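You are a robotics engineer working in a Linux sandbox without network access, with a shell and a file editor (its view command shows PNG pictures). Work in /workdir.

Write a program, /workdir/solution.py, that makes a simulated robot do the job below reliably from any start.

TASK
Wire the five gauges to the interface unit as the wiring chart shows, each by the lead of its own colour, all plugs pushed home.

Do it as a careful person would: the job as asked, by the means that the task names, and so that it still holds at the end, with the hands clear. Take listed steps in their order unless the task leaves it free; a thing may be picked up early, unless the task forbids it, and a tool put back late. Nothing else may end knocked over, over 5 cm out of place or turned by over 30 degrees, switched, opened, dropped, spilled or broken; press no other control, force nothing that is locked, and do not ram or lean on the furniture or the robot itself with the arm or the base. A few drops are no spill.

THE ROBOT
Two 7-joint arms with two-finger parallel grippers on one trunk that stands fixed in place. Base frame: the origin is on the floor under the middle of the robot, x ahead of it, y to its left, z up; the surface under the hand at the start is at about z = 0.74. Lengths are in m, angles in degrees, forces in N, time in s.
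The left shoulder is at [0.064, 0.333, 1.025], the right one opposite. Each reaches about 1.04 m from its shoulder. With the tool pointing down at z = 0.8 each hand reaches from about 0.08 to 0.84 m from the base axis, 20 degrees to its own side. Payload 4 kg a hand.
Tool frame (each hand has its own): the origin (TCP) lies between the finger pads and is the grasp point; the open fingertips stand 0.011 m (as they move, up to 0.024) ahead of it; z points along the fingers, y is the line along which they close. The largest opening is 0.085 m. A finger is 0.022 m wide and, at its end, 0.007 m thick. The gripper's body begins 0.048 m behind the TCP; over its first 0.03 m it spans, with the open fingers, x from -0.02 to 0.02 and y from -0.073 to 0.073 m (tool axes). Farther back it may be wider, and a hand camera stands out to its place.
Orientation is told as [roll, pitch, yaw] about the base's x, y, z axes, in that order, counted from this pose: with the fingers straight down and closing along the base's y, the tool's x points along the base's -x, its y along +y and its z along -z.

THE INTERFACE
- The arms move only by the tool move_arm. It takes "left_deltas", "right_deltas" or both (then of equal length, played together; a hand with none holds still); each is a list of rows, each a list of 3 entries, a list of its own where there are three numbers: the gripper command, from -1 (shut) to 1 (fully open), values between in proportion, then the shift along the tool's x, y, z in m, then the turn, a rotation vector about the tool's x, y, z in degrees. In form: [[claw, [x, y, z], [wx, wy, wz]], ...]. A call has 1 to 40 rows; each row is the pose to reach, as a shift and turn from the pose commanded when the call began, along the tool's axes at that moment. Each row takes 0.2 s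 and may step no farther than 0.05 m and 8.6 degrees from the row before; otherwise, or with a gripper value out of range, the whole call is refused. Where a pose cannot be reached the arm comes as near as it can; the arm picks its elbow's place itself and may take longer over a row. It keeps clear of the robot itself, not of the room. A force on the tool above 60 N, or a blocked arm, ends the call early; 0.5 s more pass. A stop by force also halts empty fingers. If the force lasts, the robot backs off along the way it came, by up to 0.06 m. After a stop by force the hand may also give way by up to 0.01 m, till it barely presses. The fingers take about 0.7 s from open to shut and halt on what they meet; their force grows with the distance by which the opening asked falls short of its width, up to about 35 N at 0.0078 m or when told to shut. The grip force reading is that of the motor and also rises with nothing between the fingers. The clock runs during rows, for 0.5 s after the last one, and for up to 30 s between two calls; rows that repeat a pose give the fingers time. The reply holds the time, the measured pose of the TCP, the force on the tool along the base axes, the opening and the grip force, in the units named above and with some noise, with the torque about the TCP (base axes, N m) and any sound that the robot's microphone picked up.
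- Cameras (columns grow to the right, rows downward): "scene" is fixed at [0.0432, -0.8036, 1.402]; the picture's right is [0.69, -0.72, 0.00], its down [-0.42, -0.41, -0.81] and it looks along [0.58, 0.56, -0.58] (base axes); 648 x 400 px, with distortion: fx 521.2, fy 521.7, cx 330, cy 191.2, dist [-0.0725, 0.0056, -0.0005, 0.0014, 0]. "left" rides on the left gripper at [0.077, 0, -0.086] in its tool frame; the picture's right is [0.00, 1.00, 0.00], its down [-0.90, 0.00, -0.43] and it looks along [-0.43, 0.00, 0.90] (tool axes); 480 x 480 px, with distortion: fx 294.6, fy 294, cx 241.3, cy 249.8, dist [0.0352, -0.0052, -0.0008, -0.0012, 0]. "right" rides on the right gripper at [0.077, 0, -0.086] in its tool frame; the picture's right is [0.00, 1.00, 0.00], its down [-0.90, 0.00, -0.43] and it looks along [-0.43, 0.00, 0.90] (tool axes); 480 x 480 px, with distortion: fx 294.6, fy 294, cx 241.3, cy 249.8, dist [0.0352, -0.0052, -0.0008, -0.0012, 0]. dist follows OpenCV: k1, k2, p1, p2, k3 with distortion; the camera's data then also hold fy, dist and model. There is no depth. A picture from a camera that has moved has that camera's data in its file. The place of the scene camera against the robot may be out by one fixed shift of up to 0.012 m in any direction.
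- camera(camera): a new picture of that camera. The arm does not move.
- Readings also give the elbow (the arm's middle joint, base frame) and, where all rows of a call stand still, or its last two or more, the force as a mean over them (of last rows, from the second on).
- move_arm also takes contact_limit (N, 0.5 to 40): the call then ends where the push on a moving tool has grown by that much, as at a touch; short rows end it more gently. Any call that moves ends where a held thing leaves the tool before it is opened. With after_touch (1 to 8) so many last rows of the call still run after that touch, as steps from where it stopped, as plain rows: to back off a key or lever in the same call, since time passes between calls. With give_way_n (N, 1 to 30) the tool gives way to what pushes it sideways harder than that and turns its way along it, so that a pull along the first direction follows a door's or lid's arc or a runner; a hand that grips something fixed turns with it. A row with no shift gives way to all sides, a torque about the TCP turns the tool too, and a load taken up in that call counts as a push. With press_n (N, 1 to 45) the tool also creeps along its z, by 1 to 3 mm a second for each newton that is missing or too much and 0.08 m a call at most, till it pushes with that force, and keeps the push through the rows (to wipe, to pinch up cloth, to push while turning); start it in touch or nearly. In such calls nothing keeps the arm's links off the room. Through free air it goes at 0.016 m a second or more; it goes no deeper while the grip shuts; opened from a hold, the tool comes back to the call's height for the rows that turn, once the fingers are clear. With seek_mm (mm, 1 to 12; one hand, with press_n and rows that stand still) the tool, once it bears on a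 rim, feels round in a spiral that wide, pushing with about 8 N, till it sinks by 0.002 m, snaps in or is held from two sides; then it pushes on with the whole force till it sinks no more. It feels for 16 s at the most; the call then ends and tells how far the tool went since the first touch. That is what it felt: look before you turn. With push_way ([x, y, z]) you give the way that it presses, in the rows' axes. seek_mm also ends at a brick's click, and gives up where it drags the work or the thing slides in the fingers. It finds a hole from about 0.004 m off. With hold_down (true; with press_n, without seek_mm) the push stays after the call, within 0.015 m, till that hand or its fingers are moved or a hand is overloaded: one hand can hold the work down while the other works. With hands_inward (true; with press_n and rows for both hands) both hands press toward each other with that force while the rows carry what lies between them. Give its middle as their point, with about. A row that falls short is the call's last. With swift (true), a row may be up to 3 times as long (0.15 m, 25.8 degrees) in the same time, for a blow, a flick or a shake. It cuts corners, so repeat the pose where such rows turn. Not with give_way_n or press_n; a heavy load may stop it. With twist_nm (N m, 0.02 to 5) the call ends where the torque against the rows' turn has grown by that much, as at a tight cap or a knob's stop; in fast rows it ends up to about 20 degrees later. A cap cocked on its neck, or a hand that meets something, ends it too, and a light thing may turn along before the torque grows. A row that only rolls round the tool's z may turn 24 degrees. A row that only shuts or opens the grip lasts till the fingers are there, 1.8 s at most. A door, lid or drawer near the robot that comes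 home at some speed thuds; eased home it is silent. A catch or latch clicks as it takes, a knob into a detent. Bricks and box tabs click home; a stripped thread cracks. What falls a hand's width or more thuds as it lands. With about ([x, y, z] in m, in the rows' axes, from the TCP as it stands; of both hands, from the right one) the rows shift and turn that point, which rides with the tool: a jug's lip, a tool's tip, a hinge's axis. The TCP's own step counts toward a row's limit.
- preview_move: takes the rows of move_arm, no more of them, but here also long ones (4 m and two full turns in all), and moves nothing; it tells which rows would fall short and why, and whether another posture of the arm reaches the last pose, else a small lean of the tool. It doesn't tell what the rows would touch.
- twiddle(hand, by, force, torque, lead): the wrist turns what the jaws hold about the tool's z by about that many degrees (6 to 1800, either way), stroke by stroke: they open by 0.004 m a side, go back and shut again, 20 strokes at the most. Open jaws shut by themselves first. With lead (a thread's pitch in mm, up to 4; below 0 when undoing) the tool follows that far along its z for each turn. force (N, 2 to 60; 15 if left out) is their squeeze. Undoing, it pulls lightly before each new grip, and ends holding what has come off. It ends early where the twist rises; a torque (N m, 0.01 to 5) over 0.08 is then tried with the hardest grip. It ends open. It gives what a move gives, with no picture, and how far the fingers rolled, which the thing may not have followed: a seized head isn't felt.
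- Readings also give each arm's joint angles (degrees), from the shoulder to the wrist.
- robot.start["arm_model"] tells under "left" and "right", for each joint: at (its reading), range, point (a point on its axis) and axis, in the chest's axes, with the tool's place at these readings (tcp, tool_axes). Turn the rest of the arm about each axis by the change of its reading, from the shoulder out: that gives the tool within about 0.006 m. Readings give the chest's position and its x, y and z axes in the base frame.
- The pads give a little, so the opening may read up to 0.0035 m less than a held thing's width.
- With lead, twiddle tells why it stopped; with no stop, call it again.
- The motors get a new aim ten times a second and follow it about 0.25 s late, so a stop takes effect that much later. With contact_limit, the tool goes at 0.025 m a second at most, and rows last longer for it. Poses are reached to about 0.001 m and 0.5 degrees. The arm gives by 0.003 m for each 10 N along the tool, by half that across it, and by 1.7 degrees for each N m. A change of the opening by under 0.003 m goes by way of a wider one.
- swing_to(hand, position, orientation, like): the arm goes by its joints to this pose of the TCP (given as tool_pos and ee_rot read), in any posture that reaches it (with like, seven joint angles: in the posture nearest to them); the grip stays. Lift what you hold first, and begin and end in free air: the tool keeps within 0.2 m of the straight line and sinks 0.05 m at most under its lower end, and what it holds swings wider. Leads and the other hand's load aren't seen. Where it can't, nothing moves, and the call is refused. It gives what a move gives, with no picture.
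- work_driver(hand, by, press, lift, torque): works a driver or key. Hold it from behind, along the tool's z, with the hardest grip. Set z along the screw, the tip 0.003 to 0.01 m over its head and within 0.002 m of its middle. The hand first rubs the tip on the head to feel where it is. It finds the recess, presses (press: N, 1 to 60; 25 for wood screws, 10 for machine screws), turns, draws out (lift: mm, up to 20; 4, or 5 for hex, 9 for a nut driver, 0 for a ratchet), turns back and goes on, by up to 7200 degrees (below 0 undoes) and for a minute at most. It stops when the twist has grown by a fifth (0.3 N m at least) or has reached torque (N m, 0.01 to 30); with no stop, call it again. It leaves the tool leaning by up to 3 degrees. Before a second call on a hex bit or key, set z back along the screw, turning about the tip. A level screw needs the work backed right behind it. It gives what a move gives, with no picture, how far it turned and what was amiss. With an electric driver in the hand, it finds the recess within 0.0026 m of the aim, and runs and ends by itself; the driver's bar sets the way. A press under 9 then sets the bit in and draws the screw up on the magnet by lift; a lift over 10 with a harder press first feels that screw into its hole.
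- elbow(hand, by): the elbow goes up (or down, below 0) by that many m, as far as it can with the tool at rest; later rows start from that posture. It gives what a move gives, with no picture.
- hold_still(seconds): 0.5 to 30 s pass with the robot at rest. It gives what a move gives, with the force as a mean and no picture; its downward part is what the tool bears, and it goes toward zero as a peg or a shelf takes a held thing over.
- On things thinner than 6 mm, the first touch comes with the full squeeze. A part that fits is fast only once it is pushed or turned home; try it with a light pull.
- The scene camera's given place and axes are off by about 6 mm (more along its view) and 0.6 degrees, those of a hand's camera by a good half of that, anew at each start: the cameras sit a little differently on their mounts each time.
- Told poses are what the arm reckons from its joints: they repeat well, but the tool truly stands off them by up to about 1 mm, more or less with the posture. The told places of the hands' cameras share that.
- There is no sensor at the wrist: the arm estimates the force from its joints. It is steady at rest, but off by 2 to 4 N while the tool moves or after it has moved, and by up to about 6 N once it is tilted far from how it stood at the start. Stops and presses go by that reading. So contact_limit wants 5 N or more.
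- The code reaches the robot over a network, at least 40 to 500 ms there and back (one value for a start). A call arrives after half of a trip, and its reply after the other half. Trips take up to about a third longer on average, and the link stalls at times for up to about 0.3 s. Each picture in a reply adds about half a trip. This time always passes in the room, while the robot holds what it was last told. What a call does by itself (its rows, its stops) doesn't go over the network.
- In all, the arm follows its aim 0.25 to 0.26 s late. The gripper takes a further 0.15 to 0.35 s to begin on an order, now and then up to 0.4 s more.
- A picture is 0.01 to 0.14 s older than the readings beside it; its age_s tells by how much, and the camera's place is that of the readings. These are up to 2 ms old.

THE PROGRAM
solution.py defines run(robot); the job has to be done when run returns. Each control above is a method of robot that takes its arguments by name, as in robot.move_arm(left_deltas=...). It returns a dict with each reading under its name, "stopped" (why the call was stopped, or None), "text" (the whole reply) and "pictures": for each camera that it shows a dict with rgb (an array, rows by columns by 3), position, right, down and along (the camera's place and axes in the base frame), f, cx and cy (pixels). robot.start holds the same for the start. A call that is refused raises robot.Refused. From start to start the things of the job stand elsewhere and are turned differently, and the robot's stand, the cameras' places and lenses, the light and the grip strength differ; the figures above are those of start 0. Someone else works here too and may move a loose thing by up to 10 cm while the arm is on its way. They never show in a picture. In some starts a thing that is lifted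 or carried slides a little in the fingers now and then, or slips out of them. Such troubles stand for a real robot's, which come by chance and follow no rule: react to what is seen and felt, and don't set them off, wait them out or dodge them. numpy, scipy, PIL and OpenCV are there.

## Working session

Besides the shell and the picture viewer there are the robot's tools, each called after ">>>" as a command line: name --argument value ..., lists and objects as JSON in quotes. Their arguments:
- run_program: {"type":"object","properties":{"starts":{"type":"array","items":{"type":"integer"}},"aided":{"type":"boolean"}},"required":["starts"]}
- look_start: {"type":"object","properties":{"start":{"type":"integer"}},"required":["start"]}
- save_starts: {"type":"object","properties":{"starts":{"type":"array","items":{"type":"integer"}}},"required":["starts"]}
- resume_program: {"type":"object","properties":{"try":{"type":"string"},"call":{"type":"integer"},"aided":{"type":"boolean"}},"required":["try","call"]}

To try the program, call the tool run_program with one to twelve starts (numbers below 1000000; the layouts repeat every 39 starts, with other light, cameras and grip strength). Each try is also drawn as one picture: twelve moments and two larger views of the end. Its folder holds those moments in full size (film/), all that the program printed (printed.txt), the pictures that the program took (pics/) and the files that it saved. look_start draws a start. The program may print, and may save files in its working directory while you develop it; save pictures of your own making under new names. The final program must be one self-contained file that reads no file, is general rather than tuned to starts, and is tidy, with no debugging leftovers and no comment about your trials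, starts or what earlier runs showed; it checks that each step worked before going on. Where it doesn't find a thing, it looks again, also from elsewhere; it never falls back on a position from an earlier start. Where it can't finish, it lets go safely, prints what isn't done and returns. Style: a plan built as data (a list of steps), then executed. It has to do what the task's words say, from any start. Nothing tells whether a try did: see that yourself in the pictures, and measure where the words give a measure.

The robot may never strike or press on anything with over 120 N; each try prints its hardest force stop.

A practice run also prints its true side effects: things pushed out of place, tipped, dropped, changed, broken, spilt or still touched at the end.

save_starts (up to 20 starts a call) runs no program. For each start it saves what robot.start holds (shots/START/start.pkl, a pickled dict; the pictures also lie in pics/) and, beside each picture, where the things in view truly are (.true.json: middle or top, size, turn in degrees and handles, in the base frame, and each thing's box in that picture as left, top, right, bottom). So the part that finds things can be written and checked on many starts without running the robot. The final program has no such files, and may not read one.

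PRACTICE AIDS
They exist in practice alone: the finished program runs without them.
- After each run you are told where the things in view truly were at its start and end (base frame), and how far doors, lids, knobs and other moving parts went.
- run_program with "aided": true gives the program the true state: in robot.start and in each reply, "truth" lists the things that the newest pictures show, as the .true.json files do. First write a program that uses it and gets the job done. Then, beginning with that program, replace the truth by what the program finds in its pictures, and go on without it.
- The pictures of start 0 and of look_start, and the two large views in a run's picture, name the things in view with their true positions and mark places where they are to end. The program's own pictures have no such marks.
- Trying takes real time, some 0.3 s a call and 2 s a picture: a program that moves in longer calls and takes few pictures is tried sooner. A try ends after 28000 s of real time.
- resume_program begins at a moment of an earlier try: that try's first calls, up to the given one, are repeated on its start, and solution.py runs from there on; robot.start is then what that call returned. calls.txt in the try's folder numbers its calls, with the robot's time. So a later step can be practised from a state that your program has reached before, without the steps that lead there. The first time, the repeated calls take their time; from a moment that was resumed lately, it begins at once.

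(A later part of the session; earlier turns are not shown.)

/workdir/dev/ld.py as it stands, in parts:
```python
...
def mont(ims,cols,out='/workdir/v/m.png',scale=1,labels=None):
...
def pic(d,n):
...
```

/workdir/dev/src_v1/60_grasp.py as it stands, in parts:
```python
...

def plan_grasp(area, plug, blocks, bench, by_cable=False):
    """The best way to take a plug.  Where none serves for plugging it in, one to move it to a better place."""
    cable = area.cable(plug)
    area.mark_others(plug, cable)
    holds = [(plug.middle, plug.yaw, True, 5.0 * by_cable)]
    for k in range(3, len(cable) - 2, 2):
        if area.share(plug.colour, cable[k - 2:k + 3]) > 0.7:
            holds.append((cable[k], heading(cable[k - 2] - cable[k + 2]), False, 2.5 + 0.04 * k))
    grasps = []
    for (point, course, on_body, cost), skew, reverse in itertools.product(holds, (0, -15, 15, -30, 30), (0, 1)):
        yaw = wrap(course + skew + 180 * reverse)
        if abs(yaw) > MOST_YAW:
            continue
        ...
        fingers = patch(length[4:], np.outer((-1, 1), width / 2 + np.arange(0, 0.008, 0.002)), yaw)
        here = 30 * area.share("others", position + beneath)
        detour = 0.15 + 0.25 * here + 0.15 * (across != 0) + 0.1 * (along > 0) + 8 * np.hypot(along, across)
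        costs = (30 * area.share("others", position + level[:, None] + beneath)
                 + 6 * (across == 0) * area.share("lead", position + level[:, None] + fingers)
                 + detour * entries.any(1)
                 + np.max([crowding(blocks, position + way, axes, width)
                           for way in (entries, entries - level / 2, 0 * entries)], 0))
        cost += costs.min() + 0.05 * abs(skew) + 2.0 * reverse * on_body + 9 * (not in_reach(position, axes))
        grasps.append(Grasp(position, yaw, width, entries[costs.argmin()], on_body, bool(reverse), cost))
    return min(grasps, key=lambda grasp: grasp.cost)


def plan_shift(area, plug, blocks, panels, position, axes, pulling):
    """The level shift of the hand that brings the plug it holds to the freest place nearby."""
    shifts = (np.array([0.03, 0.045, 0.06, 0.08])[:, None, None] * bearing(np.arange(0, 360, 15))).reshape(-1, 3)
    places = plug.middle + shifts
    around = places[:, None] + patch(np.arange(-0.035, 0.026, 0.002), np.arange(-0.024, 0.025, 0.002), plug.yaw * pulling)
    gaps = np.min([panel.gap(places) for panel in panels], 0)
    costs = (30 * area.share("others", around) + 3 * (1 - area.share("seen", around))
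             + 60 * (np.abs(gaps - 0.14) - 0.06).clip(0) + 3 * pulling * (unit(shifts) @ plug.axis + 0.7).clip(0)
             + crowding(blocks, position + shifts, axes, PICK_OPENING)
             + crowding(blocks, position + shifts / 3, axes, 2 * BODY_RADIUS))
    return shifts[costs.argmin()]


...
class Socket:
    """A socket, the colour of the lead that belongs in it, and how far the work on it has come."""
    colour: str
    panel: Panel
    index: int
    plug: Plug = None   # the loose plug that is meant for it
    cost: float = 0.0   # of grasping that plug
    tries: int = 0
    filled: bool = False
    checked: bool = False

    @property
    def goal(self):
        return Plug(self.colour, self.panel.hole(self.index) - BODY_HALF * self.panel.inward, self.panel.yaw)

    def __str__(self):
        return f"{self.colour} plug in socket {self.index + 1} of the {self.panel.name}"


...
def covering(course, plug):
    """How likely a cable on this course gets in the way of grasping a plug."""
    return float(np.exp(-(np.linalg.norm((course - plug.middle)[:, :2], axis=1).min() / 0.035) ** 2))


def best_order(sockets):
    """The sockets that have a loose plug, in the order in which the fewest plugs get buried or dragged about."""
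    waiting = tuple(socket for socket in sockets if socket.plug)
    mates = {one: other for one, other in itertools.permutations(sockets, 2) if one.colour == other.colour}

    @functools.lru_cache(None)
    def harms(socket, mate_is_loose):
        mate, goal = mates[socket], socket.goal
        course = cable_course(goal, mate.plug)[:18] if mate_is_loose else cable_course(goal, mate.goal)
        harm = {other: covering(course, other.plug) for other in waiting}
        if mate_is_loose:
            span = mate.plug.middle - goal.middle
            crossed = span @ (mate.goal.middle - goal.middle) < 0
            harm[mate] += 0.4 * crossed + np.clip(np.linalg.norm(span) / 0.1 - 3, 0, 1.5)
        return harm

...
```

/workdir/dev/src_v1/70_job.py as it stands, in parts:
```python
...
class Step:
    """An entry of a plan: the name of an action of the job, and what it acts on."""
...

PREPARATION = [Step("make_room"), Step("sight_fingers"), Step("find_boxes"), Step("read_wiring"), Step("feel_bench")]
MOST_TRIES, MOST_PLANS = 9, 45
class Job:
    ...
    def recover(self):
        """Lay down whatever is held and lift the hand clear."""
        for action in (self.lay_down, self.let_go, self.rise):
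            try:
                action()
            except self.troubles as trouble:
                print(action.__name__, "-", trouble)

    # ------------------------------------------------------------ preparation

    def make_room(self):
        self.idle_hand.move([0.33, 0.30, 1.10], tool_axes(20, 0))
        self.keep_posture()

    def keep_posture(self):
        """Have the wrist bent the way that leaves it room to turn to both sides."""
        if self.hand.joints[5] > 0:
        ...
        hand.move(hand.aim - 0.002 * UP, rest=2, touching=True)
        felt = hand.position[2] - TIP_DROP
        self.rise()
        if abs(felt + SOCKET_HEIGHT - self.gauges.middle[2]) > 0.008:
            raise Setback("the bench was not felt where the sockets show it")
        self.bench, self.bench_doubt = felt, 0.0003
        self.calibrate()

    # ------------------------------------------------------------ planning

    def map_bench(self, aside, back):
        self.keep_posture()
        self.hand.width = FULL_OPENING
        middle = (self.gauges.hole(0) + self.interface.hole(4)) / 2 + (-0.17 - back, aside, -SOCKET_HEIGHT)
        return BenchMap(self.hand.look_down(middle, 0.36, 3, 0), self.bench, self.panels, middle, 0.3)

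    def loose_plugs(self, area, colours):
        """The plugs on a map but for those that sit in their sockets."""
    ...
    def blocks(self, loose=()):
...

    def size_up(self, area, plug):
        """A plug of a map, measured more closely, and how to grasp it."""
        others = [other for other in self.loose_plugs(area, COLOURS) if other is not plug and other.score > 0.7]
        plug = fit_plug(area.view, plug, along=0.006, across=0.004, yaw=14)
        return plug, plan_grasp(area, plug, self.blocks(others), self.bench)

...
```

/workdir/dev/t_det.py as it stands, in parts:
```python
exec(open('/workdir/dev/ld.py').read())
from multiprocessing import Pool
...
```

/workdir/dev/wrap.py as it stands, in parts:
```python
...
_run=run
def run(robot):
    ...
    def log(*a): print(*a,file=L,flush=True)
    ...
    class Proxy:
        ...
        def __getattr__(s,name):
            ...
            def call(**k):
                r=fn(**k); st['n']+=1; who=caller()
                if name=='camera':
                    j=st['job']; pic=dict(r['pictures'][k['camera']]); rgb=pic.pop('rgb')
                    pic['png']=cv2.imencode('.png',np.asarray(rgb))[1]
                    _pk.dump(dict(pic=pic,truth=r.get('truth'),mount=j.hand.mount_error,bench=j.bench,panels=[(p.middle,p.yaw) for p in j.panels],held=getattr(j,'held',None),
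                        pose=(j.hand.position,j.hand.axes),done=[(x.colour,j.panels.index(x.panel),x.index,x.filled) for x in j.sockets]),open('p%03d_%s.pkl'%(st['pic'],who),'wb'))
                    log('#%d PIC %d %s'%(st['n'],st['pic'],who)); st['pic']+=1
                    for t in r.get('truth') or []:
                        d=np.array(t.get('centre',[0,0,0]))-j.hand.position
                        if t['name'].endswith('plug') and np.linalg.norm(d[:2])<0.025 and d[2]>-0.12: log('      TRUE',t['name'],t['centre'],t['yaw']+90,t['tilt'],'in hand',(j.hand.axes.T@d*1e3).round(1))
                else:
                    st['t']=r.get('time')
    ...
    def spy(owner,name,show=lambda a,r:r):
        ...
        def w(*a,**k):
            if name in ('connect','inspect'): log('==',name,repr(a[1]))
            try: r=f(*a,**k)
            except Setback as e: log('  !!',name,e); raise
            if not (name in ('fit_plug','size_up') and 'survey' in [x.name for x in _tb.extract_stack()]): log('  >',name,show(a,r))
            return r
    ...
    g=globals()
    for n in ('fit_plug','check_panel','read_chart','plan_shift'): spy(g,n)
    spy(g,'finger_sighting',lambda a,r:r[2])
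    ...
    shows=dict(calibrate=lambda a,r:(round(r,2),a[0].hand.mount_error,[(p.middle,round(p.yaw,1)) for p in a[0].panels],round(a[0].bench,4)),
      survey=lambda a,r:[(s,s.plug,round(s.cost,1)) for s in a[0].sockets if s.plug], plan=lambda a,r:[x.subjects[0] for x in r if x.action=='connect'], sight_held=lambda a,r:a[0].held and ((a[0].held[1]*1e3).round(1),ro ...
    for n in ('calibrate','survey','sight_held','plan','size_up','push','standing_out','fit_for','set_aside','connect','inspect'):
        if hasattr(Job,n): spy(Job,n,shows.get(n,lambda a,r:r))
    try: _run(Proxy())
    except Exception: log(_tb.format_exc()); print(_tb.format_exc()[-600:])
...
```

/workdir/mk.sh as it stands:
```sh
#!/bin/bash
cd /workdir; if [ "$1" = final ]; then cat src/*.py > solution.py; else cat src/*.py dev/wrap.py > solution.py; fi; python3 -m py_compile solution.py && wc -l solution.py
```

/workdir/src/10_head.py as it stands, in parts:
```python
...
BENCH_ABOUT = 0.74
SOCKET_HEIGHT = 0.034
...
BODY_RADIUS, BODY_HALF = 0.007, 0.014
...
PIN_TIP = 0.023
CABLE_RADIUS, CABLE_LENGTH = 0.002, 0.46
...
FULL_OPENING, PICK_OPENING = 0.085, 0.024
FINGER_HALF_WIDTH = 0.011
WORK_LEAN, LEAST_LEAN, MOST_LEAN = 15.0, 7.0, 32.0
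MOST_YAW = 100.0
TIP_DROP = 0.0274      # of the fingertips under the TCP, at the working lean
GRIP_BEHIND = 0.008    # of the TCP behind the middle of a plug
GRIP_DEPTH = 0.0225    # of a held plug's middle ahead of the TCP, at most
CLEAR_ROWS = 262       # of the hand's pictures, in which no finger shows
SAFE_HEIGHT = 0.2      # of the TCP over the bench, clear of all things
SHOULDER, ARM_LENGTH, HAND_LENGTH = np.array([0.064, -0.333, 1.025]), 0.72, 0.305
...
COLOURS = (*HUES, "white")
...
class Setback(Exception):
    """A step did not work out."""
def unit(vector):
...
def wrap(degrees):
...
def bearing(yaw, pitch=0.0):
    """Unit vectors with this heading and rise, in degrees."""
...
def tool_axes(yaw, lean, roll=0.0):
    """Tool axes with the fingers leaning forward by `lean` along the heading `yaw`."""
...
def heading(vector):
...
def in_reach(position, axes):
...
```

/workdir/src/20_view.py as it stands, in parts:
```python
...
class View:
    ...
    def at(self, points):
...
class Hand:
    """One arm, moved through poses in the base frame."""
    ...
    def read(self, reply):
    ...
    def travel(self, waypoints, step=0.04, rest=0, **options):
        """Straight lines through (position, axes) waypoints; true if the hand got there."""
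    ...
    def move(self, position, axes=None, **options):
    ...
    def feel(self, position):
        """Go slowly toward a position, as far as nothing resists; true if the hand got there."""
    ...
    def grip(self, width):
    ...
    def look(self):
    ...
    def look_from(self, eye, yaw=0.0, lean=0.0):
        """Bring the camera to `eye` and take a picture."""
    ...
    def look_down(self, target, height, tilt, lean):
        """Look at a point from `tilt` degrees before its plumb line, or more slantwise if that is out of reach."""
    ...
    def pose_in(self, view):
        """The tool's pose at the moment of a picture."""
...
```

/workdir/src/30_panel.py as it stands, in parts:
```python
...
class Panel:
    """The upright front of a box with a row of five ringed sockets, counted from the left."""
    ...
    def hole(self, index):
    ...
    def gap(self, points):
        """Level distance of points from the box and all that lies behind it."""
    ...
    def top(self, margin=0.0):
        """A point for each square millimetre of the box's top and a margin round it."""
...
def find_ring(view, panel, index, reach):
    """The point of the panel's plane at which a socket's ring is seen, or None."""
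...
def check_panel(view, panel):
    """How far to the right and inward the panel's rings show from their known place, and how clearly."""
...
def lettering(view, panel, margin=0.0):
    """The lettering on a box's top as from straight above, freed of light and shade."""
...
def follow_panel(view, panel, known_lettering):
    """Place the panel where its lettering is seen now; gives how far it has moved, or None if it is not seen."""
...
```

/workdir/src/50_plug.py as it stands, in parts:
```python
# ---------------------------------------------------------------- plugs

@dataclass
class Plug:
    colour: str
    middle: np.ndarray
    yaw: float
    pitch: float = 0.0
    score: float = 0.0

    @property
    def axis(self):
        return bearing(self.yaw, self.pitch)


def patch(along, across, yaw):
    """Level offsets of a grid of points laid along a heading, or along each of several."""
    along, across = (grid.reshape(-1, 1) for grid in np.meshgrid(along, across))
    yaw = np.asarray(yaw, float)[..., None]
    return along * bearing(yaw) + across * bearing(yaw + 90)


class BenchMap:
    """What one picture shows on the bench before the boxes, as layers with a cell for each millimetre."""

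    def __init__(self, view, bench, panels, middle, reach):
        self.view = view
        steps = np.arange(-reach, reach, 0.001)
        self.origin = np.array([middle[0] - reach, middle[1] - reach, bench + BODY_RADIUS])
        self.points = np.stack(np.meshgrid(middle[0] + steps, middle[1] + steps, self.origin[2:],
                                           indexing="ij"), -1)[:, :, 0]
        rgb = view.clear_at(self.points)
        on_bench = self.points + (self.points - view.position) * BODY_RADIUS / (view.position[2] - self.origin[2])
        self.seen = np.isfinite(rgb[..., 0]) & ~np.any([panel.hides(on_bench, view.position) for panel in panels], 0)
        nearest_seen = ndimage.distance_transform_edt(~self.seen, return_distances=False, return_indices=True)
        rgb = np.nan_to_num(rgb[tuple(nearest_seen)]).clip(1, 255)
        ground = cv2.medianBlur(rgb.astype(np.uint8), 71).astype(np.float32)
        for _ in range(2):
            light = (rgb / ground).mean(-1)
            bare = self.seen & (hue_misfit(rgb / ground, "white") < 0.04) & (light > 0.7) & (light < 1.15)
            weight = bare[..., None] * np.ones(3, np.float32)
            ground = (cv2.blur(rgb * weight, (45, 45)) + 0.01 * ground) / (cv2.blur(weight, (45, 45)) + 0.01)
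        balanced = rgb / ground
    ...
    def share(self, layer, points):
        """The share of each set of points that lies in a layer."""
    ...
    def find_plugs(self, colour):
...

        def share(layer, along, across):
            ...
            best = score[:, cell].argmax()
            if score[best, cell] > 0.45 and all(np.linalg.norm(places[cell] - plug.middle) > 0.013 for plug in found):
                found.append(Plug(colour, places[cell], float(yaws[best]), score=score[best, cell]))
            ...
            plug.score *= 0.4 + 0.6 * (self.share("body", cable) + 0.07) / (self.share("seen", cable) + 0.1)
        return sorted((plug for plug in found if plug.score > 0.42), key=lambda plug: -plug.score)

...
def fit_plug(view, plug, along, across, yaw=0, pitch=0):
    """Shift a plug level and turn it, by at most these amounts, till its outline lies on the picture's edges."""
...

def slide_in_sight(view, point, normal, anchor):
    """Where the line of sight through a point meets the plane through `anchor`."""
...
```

View /workdir/v/m.png

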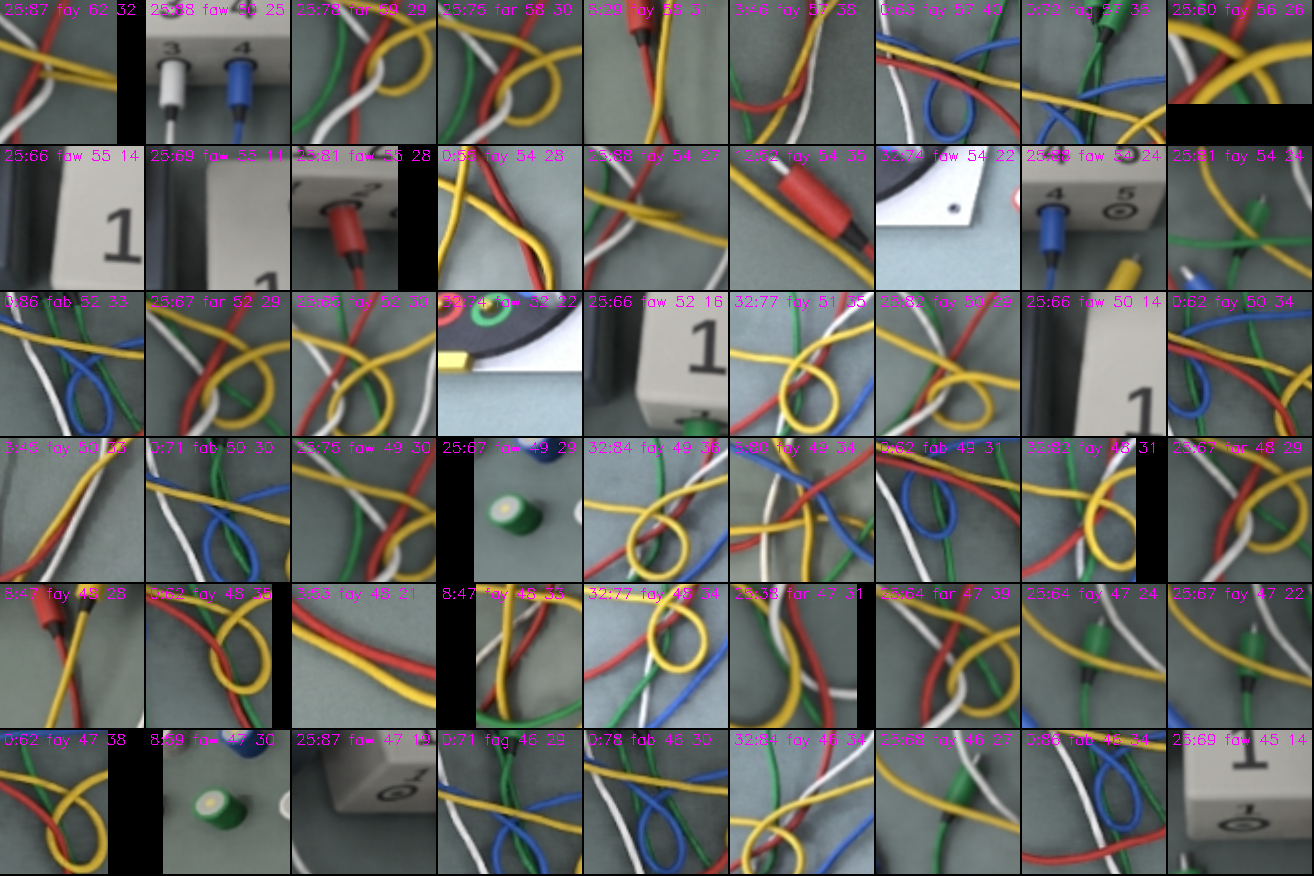

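```bash
cd /workdir && cat > dev/ed.py <<'E'
def sub(f,a,b,cnt=1):
    f='/workdir/'+f; s=open(f).read(); assert a in s,(f,a); open(f,'w').write(s.replace(a,b,cnt))
def cut(f,a,b,new):
    f='/workdir/'+f; s=open(f).read(); i=s.index(a); j=s.index(b,i) if b else len(s); open(f,'w').write(s[:i]+new+s[j:])
E
python3 - <<'E'
exec(open('/workdir/dev/ed.py').read())
sub('src/50_plug.py','plug.score > 0.42','plug.score > 0.52')
sub('src/50_plug.py','score[best, cell] > 0.45','score[best, cell] > 0.5')
f='src/60_grasp.py'
sub(f,'''def plan_grasp(area, plug, blocks, bench, by_cable=False):''','''def plan_grasp(area, plug, blocks, bench, tried):''')
sub(f,'True, 5.0 * by_cable)]','True, 0.0)]')
sub(f,'''9 * (not in_reach(position, axes))
''','''9 * (not in_reach(position, axes))
        cost += 1.5 * sum(np.linalg.norm(position - other) < 0.012 for other in tried)
''')
cut(f,'def plan_shift','# -------','''def free_place(areas, plug, socket, panels):
    """A bare place to lay a plug down, as near as may be to the lane before its socket."""
    lane, places, costs = socket.goal.middle - 0.07 * socket.goal.axis, [], []
    for area in areas:
        spots = area.points[::8, ::8].reshape(-1, 3)
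        gaps = np.min([panel.gap(spots) for panel in panels], 0)
        around = spots[:, None] + patch(np.arange(-0.036, 0.026, 0.003), np.arange(-0.026, 0.027, 0.002), 0)
        distance = np.linalg.norm((spots - plug.middle)[:, :2], axis=1)
        places.append(spots)
        costs.append(20 * area.share("lead", around) - 14 * area.share(plug.colour, around)
                     + 5 * (1 - area.share("seen", around)) + 80 * (0.085 - gaps).clip(0) + 40 * (0.03 - distance).clip(0)
                     + 5 * np.linalg.norm(spots - lane, axis=1) + 3 * distance)
    return np.concatenate(places)[np.concatenate(costs).argmin()]


''')
cut(f,'''    plug: Plug = None''','''
    @property
    def goal''','''    plug: Plug = None     # the loose plug that is meant for it
    cost: float = 0.0     # of grasping that plug
    tries: int = 0
    tried: list = field(default_factory=list)   # places at which it was grasped before
    filled: bool = False
    out: float = 0.0      # how far its plug is seen to stand out from home
    pressed_at: int = -1  # how many plugs had been heard to come out when it was last pressed in
''')
sub(f,'''    return float(np.exp(-(np.linalg.norm((course - plug.middle)[:, :2], axis=1).min() / 0.035) ** 2))
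''','''    return float(np.exp(-(np.linalg.norm((course - plug.middle)[:, :2], axis=1).min() / 0.035) ** 2))


def shutting_in(socket, plug):
    """How likely a loose plug is out of the fingers' reach once this socket is filled."""
    offset = socket.panel.hole(socket.index) - plug.middle
    return float(np.exp(-(offset @ socket.panel.right / 0.036) ** 2)
                 * np.clip((0.09 - abs(offset @ socket.panel.inward)) / 0.035, 0, 1))
''')
sub(f,'''covering(course, other.plug) for other''','''covering(course, other.plug) + 4 * shutting_in(socket, other.plug) for other''')

f='src/70_job.py'
cut(f,'PREPARATION = ','''    # ------------------------------------------------------------ preparation''','''@dataclass
class Load:
    """The plug that the hand has taken for a socket, in the tool's axes; firm if held by its body, pin ahead."""
    socket: Socket
    middle: np.ndarray
    axis: np.ndarray
    firm: bool

    def plug(self, position, axes):
        centred = (1, not self.firm, 1)
        axis = unit(axes @ (self.axis * centred))
        return Plug(self.socket.colour, position + axes @ (self.middle * centred), heading(axis),
                    np.degrees(np.arcsin(axis[2])))


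PREPARATION = [Step(action) for action in
               ("make_room", "sight_fingers", "find_boxes", "read_wiring", "feel_bench", "learn_lettering")]
MOST_TRIES, MOST_PLANS = 10, 90


class Job:
    def __init__(self, robot):
        self.hand, self.idle_hand = Hand(robot, "right"), Hand(robot, "left")
        self.troubles = (Setback, robot.Refused)
        self.gauges = Panel("gauge frame", 0.055, 0.0121, False, 0.28, ((0.0, 0.062), (0.03, 0.16)))
        self.interface = Panel("interface unit", 0.041, 0.011, True, 0.212, ((0.0, 0.072),))
        self.panels = (self.gauges, self.interface)
        self.bench, self.bench_doubt = BENCH_ABOUT, 0.01
        self.sightings, self.fingers, self.close_views, self.lettering = [], None, {}, None
        self.sockets, self.areas, self.load = [], [], None
        self.up_to_date = False   # whether the last review still tells how things are
        self.plan_holds = True

    def attempt(self, step):
        try:
            getattr(self, step.action)(*step.subjects)
        except self.troubles as trouble:
            print(step.action, *step.subjects, "-", trouble)
            return False
        return True

    def execute(self, plan):
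        """Work off a list of steps till one fails or finds things changed; gives the steps that are left."""
        self.plan_holds = True
        for number, step in enumerate(plan):
            if not self.plan_holds:
                return plan[number:]
            if not self.attempt(step):
                self.up_to_date = False
                for action in ("set_aside", "let_go", "rise"):
                    self.attempt(Step(action))
                return plan[number:]
        return []

''')
cut(f,'''    # ------------------------------------------------------------ planning''','''    def map_bench''','''    def face(self, panel):
        """A picture of a box's sockets and top."""
        self.rise()
        self.keep_posture()
        self.hand.width = FULL_OPENING
        return self.hand.look_from(panel.middle - 0.14 * panel.inward + 0.205 * UP, panel.yaw, 30)

    def learn_lettering(self):
        self.lettering = lettering(self.face(self.interface), self.interface)

    # ------------------------------------------------------------ reviewing and planning

    def follow_interface(self):
        """Find the interface unit anew, for it stands loose on the bench; gives a picture of it."""
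        for lean in (35, 25, 45):
            view = self.face(self.interface)
            moved = follow_panel(view, self.interface, self.lettering)
            if moved is None:
                wide = self.hand.look_from(self.interface.middle + (-0.28, 0, 0.3), 0, lean)
                follow_panel(wide, self.interface, self.lettering)
            elif moved < 0.006:
                return view
        raise Setback("the interface unit was not found")

    def inspect(self, panel, view):
        """See which plugs are still in their sockets, and how far they stand out."""
        for socket in self.sockets:
            if socket.panel is panel:
                goal = socket.goal
                plug = fit_plug(view, replace(goal, middle=goal.middle - 0.003 * goal.axis), 0.005, 0.002, yaw=6)
                there = plug.score > 0.25 and boot_shows(view, plug)
                socket.out = (goal.middle - plug.middle) @ goal.axis if there else 0.002
                socket.filled = (socket.filled or there) and find_ring(view, panel, socket.index, 0.002) is None

''')
cut(f,'''    def size_up''',None,'''    def size_up(self, area, plug, socket):
        """A plug of a map, measured more closely, and how to grasp it."""
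        others = [other for other in self.loose_plugs(area, COLOURS) if other is not plug and other.score > SURE]
        plug = fit_plug(area.view, plug, along=0.006, across=0.004, yaw=14)
        return plug, plan_grasp(area, plug, self.blocks(others), self.bench, socket.tried)

    def find_loose_plugs(self, wanted):
        """For each colour, so many of its plugs, each with the map that shows it best."""
        seen, found, self.areas = [], {}, []
        for place in ((0.16, 0), (-0.16, 0), (0, 0.1), (-0.33, 0.03), (0.33, 0.03)):
            self.areas.append(self.map_bench(*place))
            seen += [(plug, self.areas[-1]) for plug in self.loose_plugs(self.areas[-1], wanted)]
            seen.sort(key=lambda pair: 0.3 * abs(pair[0].middle[1] - pair[1].view.position[1]) - pair[0].score)
            found = {colour: [] for colour in wanted}
            for plug, area in seen:
                same = found[plug.colour]
                if len(same) < wanted[plug.colour] and all(plug.apart(other) > 0.012 for other, _ in same):
                    same.append((plug, area))
            if len(self.areas) > 1 and all(sum(plug.score > SURE for plug, _ in found[colour]) == count
                                           for colour, count in wanted.items()):
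                break
        return found

    def survey(self):
        """Give each empty socket the loose plug of its colour that lies on its side."""
        empty = {}
        for socket in self.sockets:
            socket.plug = None
            if not socket.filled:
                empty.setdefault(socket.colour, []).append(socket)
        found = self.find_loose_plugs({colour: len(empty[colour]) for colour in empty}) if empty else {}
        for colour in filter(found.get, found):
            ways = [[plug.apart(socket.goal) ** 2 for socket in empty[colour]] for plug, _ in found[colour]]
            for row, column in zip(*optimize.linear_sum_assignment(ways)):
                (plug, area), socket = found[colour][row], empty[colour][column]
                if socket.tries < MOST_TRIES:
                    socket.plug, grasp = self.size_up(area, plug, socket)
                    socket.cost = grasp.cost

    def review(self):
        """Look at both boxes and the bench.  The plan holds if all is as it expects."""
        expected = {socket: socket.plug for socket in self.sockets if socket.plug and not socket.filled}
        self.inspect(self.interface, self.follow_interface())
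        self.inspect(self.gauges, self.face(self.gauges))
        self.survey()
        self.up_to_date = True
        self.plan_holds = not self.doubtful() and all(
            socket.plug and socket in expected and socket.plug.apart(expected[socket]) < 0.01 and socket.cost < 1
            for socket in self.sockets if not socket.filled)

    def doubtful(self):
        """The filled sockets whose plugs may not be home, by what was seen and heard; the likeliest first."""
        filled = [socket for socket in self.sockets if socket.filled]
        unlatched = len(filled) > self.hand.snaps - self.hand.pops
        return sorted((socket for socket in filled if socket.pressed_at < self.hand.pops
                       and socket.out > (0.0003 if unlatched else 0.0025)), key=lambda socket: -socket.out)

    def plan(self):
        """The steps that remain."""
        review = Step("review")
        if not self.up_to_date:
            return [review]
        steps = [step for socket in self.doubtful()[:1] for step in (Step("press", (socket,)), review)]
        order = best_order(self.sockets)
        for number, socket in enumerate(order):
            for other in order[number + 1:]:
                if shutting_in(socket, other.plug) > 0.4 and other.tries < 3:
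                    steps += [Step("take", (other,)), Step("set_aside"), review]
            steps += [Step("take", (socket,)), Step("carry", (socket,)), Step("insert", (socket,)), review]
        missing = [socket for socket in self.sockets if not socket.filled and socket.tries < MOST_TRIES]
        return steps or [Step("search", (socket,)) for socket in missing[:1]]

    def search(self, socket):
        """Look along the bench from close by for a plug that the maps do not show."""
        socket.tries += 3
        middle = (self.gauges.hole(0) + self.interface.hole(4)) / 2 - SOCKET_HEIGHT * UP
        for back, aside in itertools.product((0.08, 0.25), (0.0, -0.12, 0.12, -0.24, 0.24, -0.4)):
            spot = middle + (-back, aside + 0.005 * socket.tries, 0)
            area = self.map_closely(spot)
            for plug in self.loose_plugs(area, [socket.colour])[:1]:
                socket.plug = plug
                return

    # ------------------------------------------------------------ handling a plug

    def rise(self):
        if self.hand.aim[2] < self.bench + SAFE_HEIGHT - 0.005:
            self.hand.move([self.hand.aim[0] - 0.01, self.hand.aim[1], self.bench + SAFE_HEIGHT])

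    def stand_clear(self):
        self.rise()
        self.hand.move([0.45, self.hand.aim[1], self.bench + 0.28], tool_axes(0, WORK_LEAN))

    def let_go(self):
        if self.hand.width == 0:
            self.hand.grip(self.hand.opening + 0.01)
        self.load = None

    def map_closely(self, spot):
        self.rise()
        return BenchMap(self.hand.look_down(spot, 0.275, 7, 4), self.bench, self.panels, spot, 0.15)

    def take(self, socket):
        """Look at the plug that is meant for a socket from straight above, and grasp it."""
        socket.tries += 1
        area = self.map_closely(socket.plug.middle)
        near = [plug for plug in self.loose_plugs(area, [socket.colour]) if plug.apart(socket.plug) < 0.025]
        plug = min(near, key=lambda plug: plug.apart(socket.plug) / 0.05 - plug.score, default=socket.plug)
        if area.share(plug.colour, plug.middle + patch((-0.008, 0, 0.008), (-0.005, 0, 0.005), plug.yaw)) < 0.2:
            raise Setback("the plug is no longer where it lay")
        plug, grasp = self.size_up(area, plug, socket)
        socket.tried.append(grasp.position)
        self.close_on(socket, *self.approach(plug, grasp))

    def approach(self, plug, grasp):
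        """Come down over a grasp, and correct it by a last look."""
        hand = self.hand
        hand.width = grasp.width
        hand.move(grasp.position + 0.16 * UP - (0.015, 0, 0), tool_axes(grasp.yaw, WORK_LEAN))
        hand.move(grasp.position + 0.06 * UP, rest=1)
        if not grasp.on_body or grasp.reverse:
            return plug, grasp
        close = fit_plug(hand.look(), plug, along=0.007, across=0.005, yaw=8)
        if close.score < 0.2:
            raise Setback("the plug is no longer where it lay")
        return close, replace(grasp, position=grasp.position + close.middle - plug.middle,
                              yaw=grasp.yaw + wrap(close.yaw - plug.yaw))

    def close_on(self, socket, plug, grasp):
        hand = self.hand
        entry, over = grasp.position + grasp.entry, grasp.position + grasp.entry * UP
        hand.move([*entry[:2], grasp.position[2] + 0.05], tool_axes(grasp.yaw, WORK_LEAN), rest=1)
        hand.feel(entry)
        if grasp.entry.any():
            hand.feel(over)
            hand.feel(grasp.position)
        hand.grip(0.0)
        if hand.opening < 0.0008:
            raise Setback("the fingers closed on nothing")
        if grasp.on_body != (hand.opening > 3 * CABLE_RADIUS):
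            raise Setback("the fingers closed on something else")
        firm = grasp.on_body and not grasp.reverse and abs(hand.opening - 2 * BODY_RADIUS) < 0.0015
        axis = bearing(grasp.yaw + 180 * grasp.reverse) if grasp.on_body else plug.axis
        self.load = Load(socket, hand.axes.T @ (plug.middle - hand.position), hand.axes.T @ axis, firm)
        if firm:
            self.sight_load()
        if grasp.entry.any():
            hand.move(hand.aim + 0.004 * UP, touching=True)
            hand.move(hand.aim + entry - over, step=0.01, touching=True)

    def sight_load(self):
        """Measure how the plug sits in the fingers; gives the picture."""
        view = self.hand.look()
        position, axes = self.hand.pose_in(view)
        plug = self.load.plug(position, axes)
        plug.middle = slide_in_sight(view, plug.middle, axes[:, 2], position + GRIP_DEPTH * axes[:, 2])
        plug = fit_plug(view, plug, along=0.008, across=0.0015, pitch=25)
        if plug.score > 0.3:
            self.load.middle, self.load.axis = axes.T @ (plug.middle - position), axes.T @ plug.axis
        return view

    def home_pose(self):
        """The pose of the hand when its plug is home, which has to be before the fingers meet the box."""
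        load, goal = self.load, self.load.socket.goal
        axes = tool_axes(goal.yaw, np.clip(np.degrees(np.arcsin(load.axis[2])), LEAST_LEAN, MOST_LEAN))
        position = goal.middle + PIN_TIP * goal.axis - axes @ ((load.middle + PIN_TIP * load.axis) * (1, 0, 1))
        fingertip = position + axes @ (-FINGER_HALF_WIDTH, 0, 0.025)
        if not load.firm or load.socket.panel.gap(fingertip) < 0.0015 or abs((axes @ load.axis)[2]) > 0.1:
            raise Setback("the plug has to be laid down and taken anew")
        return position, axes

    def way_out(self):
        """Waypoints that draw the plug away from the boxes and lift it over the other leads."""
        hand = self.hand
        plug = self.load.plug(hand.aim, hand.aim_axes)
        nearest = min(self.panels, key=lambda panel: panel.gap(plug.middle))
        back = -max(0.0, 0.09 - nearest.gap(plug.middle)) * nearest.inward
        lifted = np.r_[hand.aim[:2], self.bench + CARRY_HEIGHT]
        return [(hand.aim + 0.3 * back + 0.003 * UP, hand.aim_axes), (lifted + 0.3 * back, hand.aim_axes),
                (lifted + back, hand.aim_axes)]

    def set_aside(self):
        """Lay the plug that is held on a free place, turned toward the sockets."""
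        hand = self.hand
        if self.load is None or hand.opening < 0.0008:
            return
        plug = self.load.plug(hand.aim, hand.aim_axes)
        yaw = np.clip(heading(hand.aim_axes[:, 2]) - plug.yaw, -MOST_YAW, MOST_YAW)
        axes = tool_axes(yaw, WORK_LEAN)
        place = free_place(self.areas, plug, self.load.socket, self.panels) - axes @ self.load.middle
        hand.travel([*self.way_out(), ([*place[:2], self.bench + CARRY_HEIGHT], axes)], step=0.015, rest=1)
        hand.feel([*hand.aim[:2], self.bench + TIP_DROP + 0.002])
        self.let_go()

    def carry(self, socket):
        """Carry the plug over the other leads to its socket, and look at both once more."""
        hand, panel = self.hand, socket.panel
        home, axes = self.home_pose()
        over = np.r_[home[:2], self.bench + CARRY_HEIGHT]
        way = [*self.way_out(), (over - 0.08 * panel.inward, axes), (over - 0.022 * panel.inward, axes)]
        if not hand.travel(way, step=0.02, rest=2) or hand.opening < 0.011:
            raise Setback("the plug was lost or caught on the way")
        view = self.sight_load()
        if panel is self.interface:
            shift, score = check_panel(view, panel)
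            if score < 0.13 or np.abs(shift).max() > 0.002:
                raise Setback("the interface unit has moved")

    def push(self, home, inward, gentle):
        """Push the held plug toward home till it snaps in or bears hard; true if it went all the way."""
        hand, free, snaps = self.hand, self.hand.force, self.hand.snaps
        for number in range(8):
            hand.move(home + 0.003 * (number - 1) * inward, step=0.002, rest=1, touching=True)
            short, force = (home - hand.position) @ inward, (free - hand.force) @ inward
            if hand.snaps > snaps or short < -0.006 or force > (10.5 if gentle and short > 0.0065 else 17):
                break
        hand.move(hand.position, step=0.004, touching=True)
        return hand.snaps > snaps or short < 0.0015

    def insert(self, socket):
        """Push the plug home; where the pin misses the hole, feel for it above and below."""
        hand, inward = self.hand, socket.panel.inward
        home, axes = self.home_pose()
        for rise, gentle in ((0.0, True), (0.0025, True), (-0.0025, True), (0.005, True), (-0.005, True), (0.0, False)):
            aim = home + rise * UP
            hand.move(aim - 0.019 * inward, axes, step=0.01, rest=2)
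            if self.push(aim, inward, gentle):
                socket.filled, socket.pressed_at = True, -1
                self.let_go()
                return
            hand.move(aim - 0.019 * inward, step=0.005)
        raise Setback("the pin did not find the hole")

    def press(self, socket):
        """Take hold of a plug that stands out of its socket and push it home."""
        hand, goal = self.hand, socket.goal
        socket.pressed_at = hand.pops
        home = goal.middle - GRIP_BEHIND * goal.axis + (TIP_DROP - BODY_RADIUS) * UP
        position = home - socket.out * goal.axis
        hand.width = PICK_OPENING
        hand.move([*position[:2], self.bench + SAFE_HEIGHT] - 0.01 * goal.axis, tool_axes(goal.yaw, WORK_LEAN))
        hand.move(position + 0.04 * UP, rest=1)
        hand.feel(position)
        hand.grip(0.0)
        if abs(hand.opening - 2 * BODY_RADIUS) > 0.005:
            socket.filled = False
            raise Setback("the socket is empty")
        self.push(home, goal.axis, gentle=False)
        self.let_go()


def run(robot):
    job = Job(robot)
    left_over = PREPARATION
    for _ in range(3):
        left_over = job.execute(left_over)
    if left_over:
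        print("Not done: no gauge is wired.")
        return
    for _ in range(MOST_PLANS):
        plan = job.plan()
        if not plan:
            break
        job.execute(plan)
    job.execute([Step("stand_clear")])
    for socket in job.sockets:
        if not socket.filled or socket.out > 0.0025:
            print("Not done:", socket)
''')
sub('src/50_plug.py','''        return bearing(self.yaw, self.pitch)
''','''        return bearing(self.yaw, self.pitch)

    def apart(self, other):
        return np.linalg.norm(self.middle - other.middle)
''')
sub('src/50_plug.py','def slide_in_sight','''def boot_shows(view, plug):
    """Whether the picture is dark where a plug's boot would be, against both sides of it."""
    left, boot, right = (np.median(view.at(plug.middle + patch((-0.021, -0.019, -0.017), side, plug.yaw)).max(-1))
                         for side in ((0.008, 0.011), (-0.002, 0, 0.002), (-0.008, -0.011)))
    return bool(boot < 0.75 * min(left, right))


def slide_in_sight''')
sub('src/10_head.py','''SAFE_HEIGHT = 0.2 ''','''CARRY_HEIGHT = 0.096   # of the TCP over the bench, with a plug clear of the others
SAFE_HEIGHT = 0.2 ''')
sub('src/10_head.py','''
UP = ''','''SURE = 0.68   # the score above which a find on the bench is surely a plug

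UP = ''')
# dev wrapper
f='dev/wrap.py'
sub(f,"held=getattr(j,'held',None),","held=j.load and (j.load.socket.colour,j.load.middle,j.load.axis),")
sub(f,"if name in ('connect','inspect'): log('==',name,repr(a[1]))","if name in ('take','press','search'): log('==',name,repr(a[1]))")
sub(f,"log('#%d PIC %d %s'%(st['n'],st['pic'],who));","log('#%d PIC %d %s'%(st['n'],st['pic'],who),r.get('heard') or '');")
sub(f,"if not (name in ('fit_plug','size_up') and 'survey' in","if not (r is None and name not in shows) and not (name in ('fit_plug','size_up') and 'review' in")
sub(f,"'plan_shift')","'free_place','follow_panel')")
cut(f,"      survey=lambda","        if hasattr",'''      survey=lambda a,r:[(s,s.plug.middle[:2].round(3),round(s.plug.yaw),round(s.cost,1)) for s in a[0].sockets if s.plug], plan=lambda a,r:[x.subjects[0] if x.action=='take' else x.action for x in r if x.action not in ('carry','insert','review')], sight_load=lambda a,r:((a[0].load.middle*1e3).round(1),round(np.degrees(np.arcsin(a[0].load.axis[2])),1)),
      inspect=lambda a,r:([(s,round(s.out*1e3,1)) for s in a[0].sockets if s.filled and s.panel is a[1]],a[1].middle,round(a[1].yaw,1),a[0].hand.snaps,a[0].hand.pops))
    for n in ('calibrate','survey','sight_load','plan','size_up','push','set_aside','take','carry','insert','press','search','review','inspect'):
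''')
cut(f,"    try: _run",None,'''    import builtins; notes=[]
    g['print']=lambda *a: (notes.append(' '.join(repr(x) if isinstance(x,Socket) else str(x) for x in a)),log('PRINT',*a))
    try: _run(Proxy())
    except Exception: log(_tb.format_exc()); builtins.print(_tb.format_exc()[-600:])
    j=st['job']; builtins.print('t',st['t'],'pics',st['pic'],'filled',sum(s.filled for s in j.sockets),'snaps',j.hand.snaps,'pops',j.hand.pops,'setbacks',len(notes),*[n for n in notes if 'Not done' in n])
''')
E
./mk.sh; python3 - <<'E'
exec(open('/workdir/dev/ld.py').read())
s=pic('012_start25',7); t=pic('012_start25',12); v=s['v']; v.place(t['mount']); I=t['I']
L=lettering(v,I); ims=[255-L*300]
for n in (5,11,65,68,82):
    w=pic('012_start25',n)['v']; w.place(t['mount']); t0=time.time(); J=replace(I); r=follow_panel(w,J,L); print(n,r,J.middle+0.042*J.inward,J.yaw,time.time()-t0); ims.append(255-lettering(w,J)*300)
mont(ims,3,scale=2)
E
```

```text
1398 solution.py
5 0.0012698771955718113 [ 0.7594 -0.5465  0.7729] 0.4710756263409512 0.7488291263580322
11 0.001373498611446422 [ 0.7573 -0.5473  0.7729] 0.15416542151250848 0.7258305549621582
65 0.026375360413024684 [ 0.7395 -0.5373  0.7729] -3.9180352823601248 0.7119302749633789
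68 0.030096720653391085 [ 0.7307 -0.5352  0.7729] 1.411277681586153 0.7291183471679688
82 0.035928952904468514 [ 0.726  -0.5361  0.7729] -1.6678578928044159 0.7066500186920166
```

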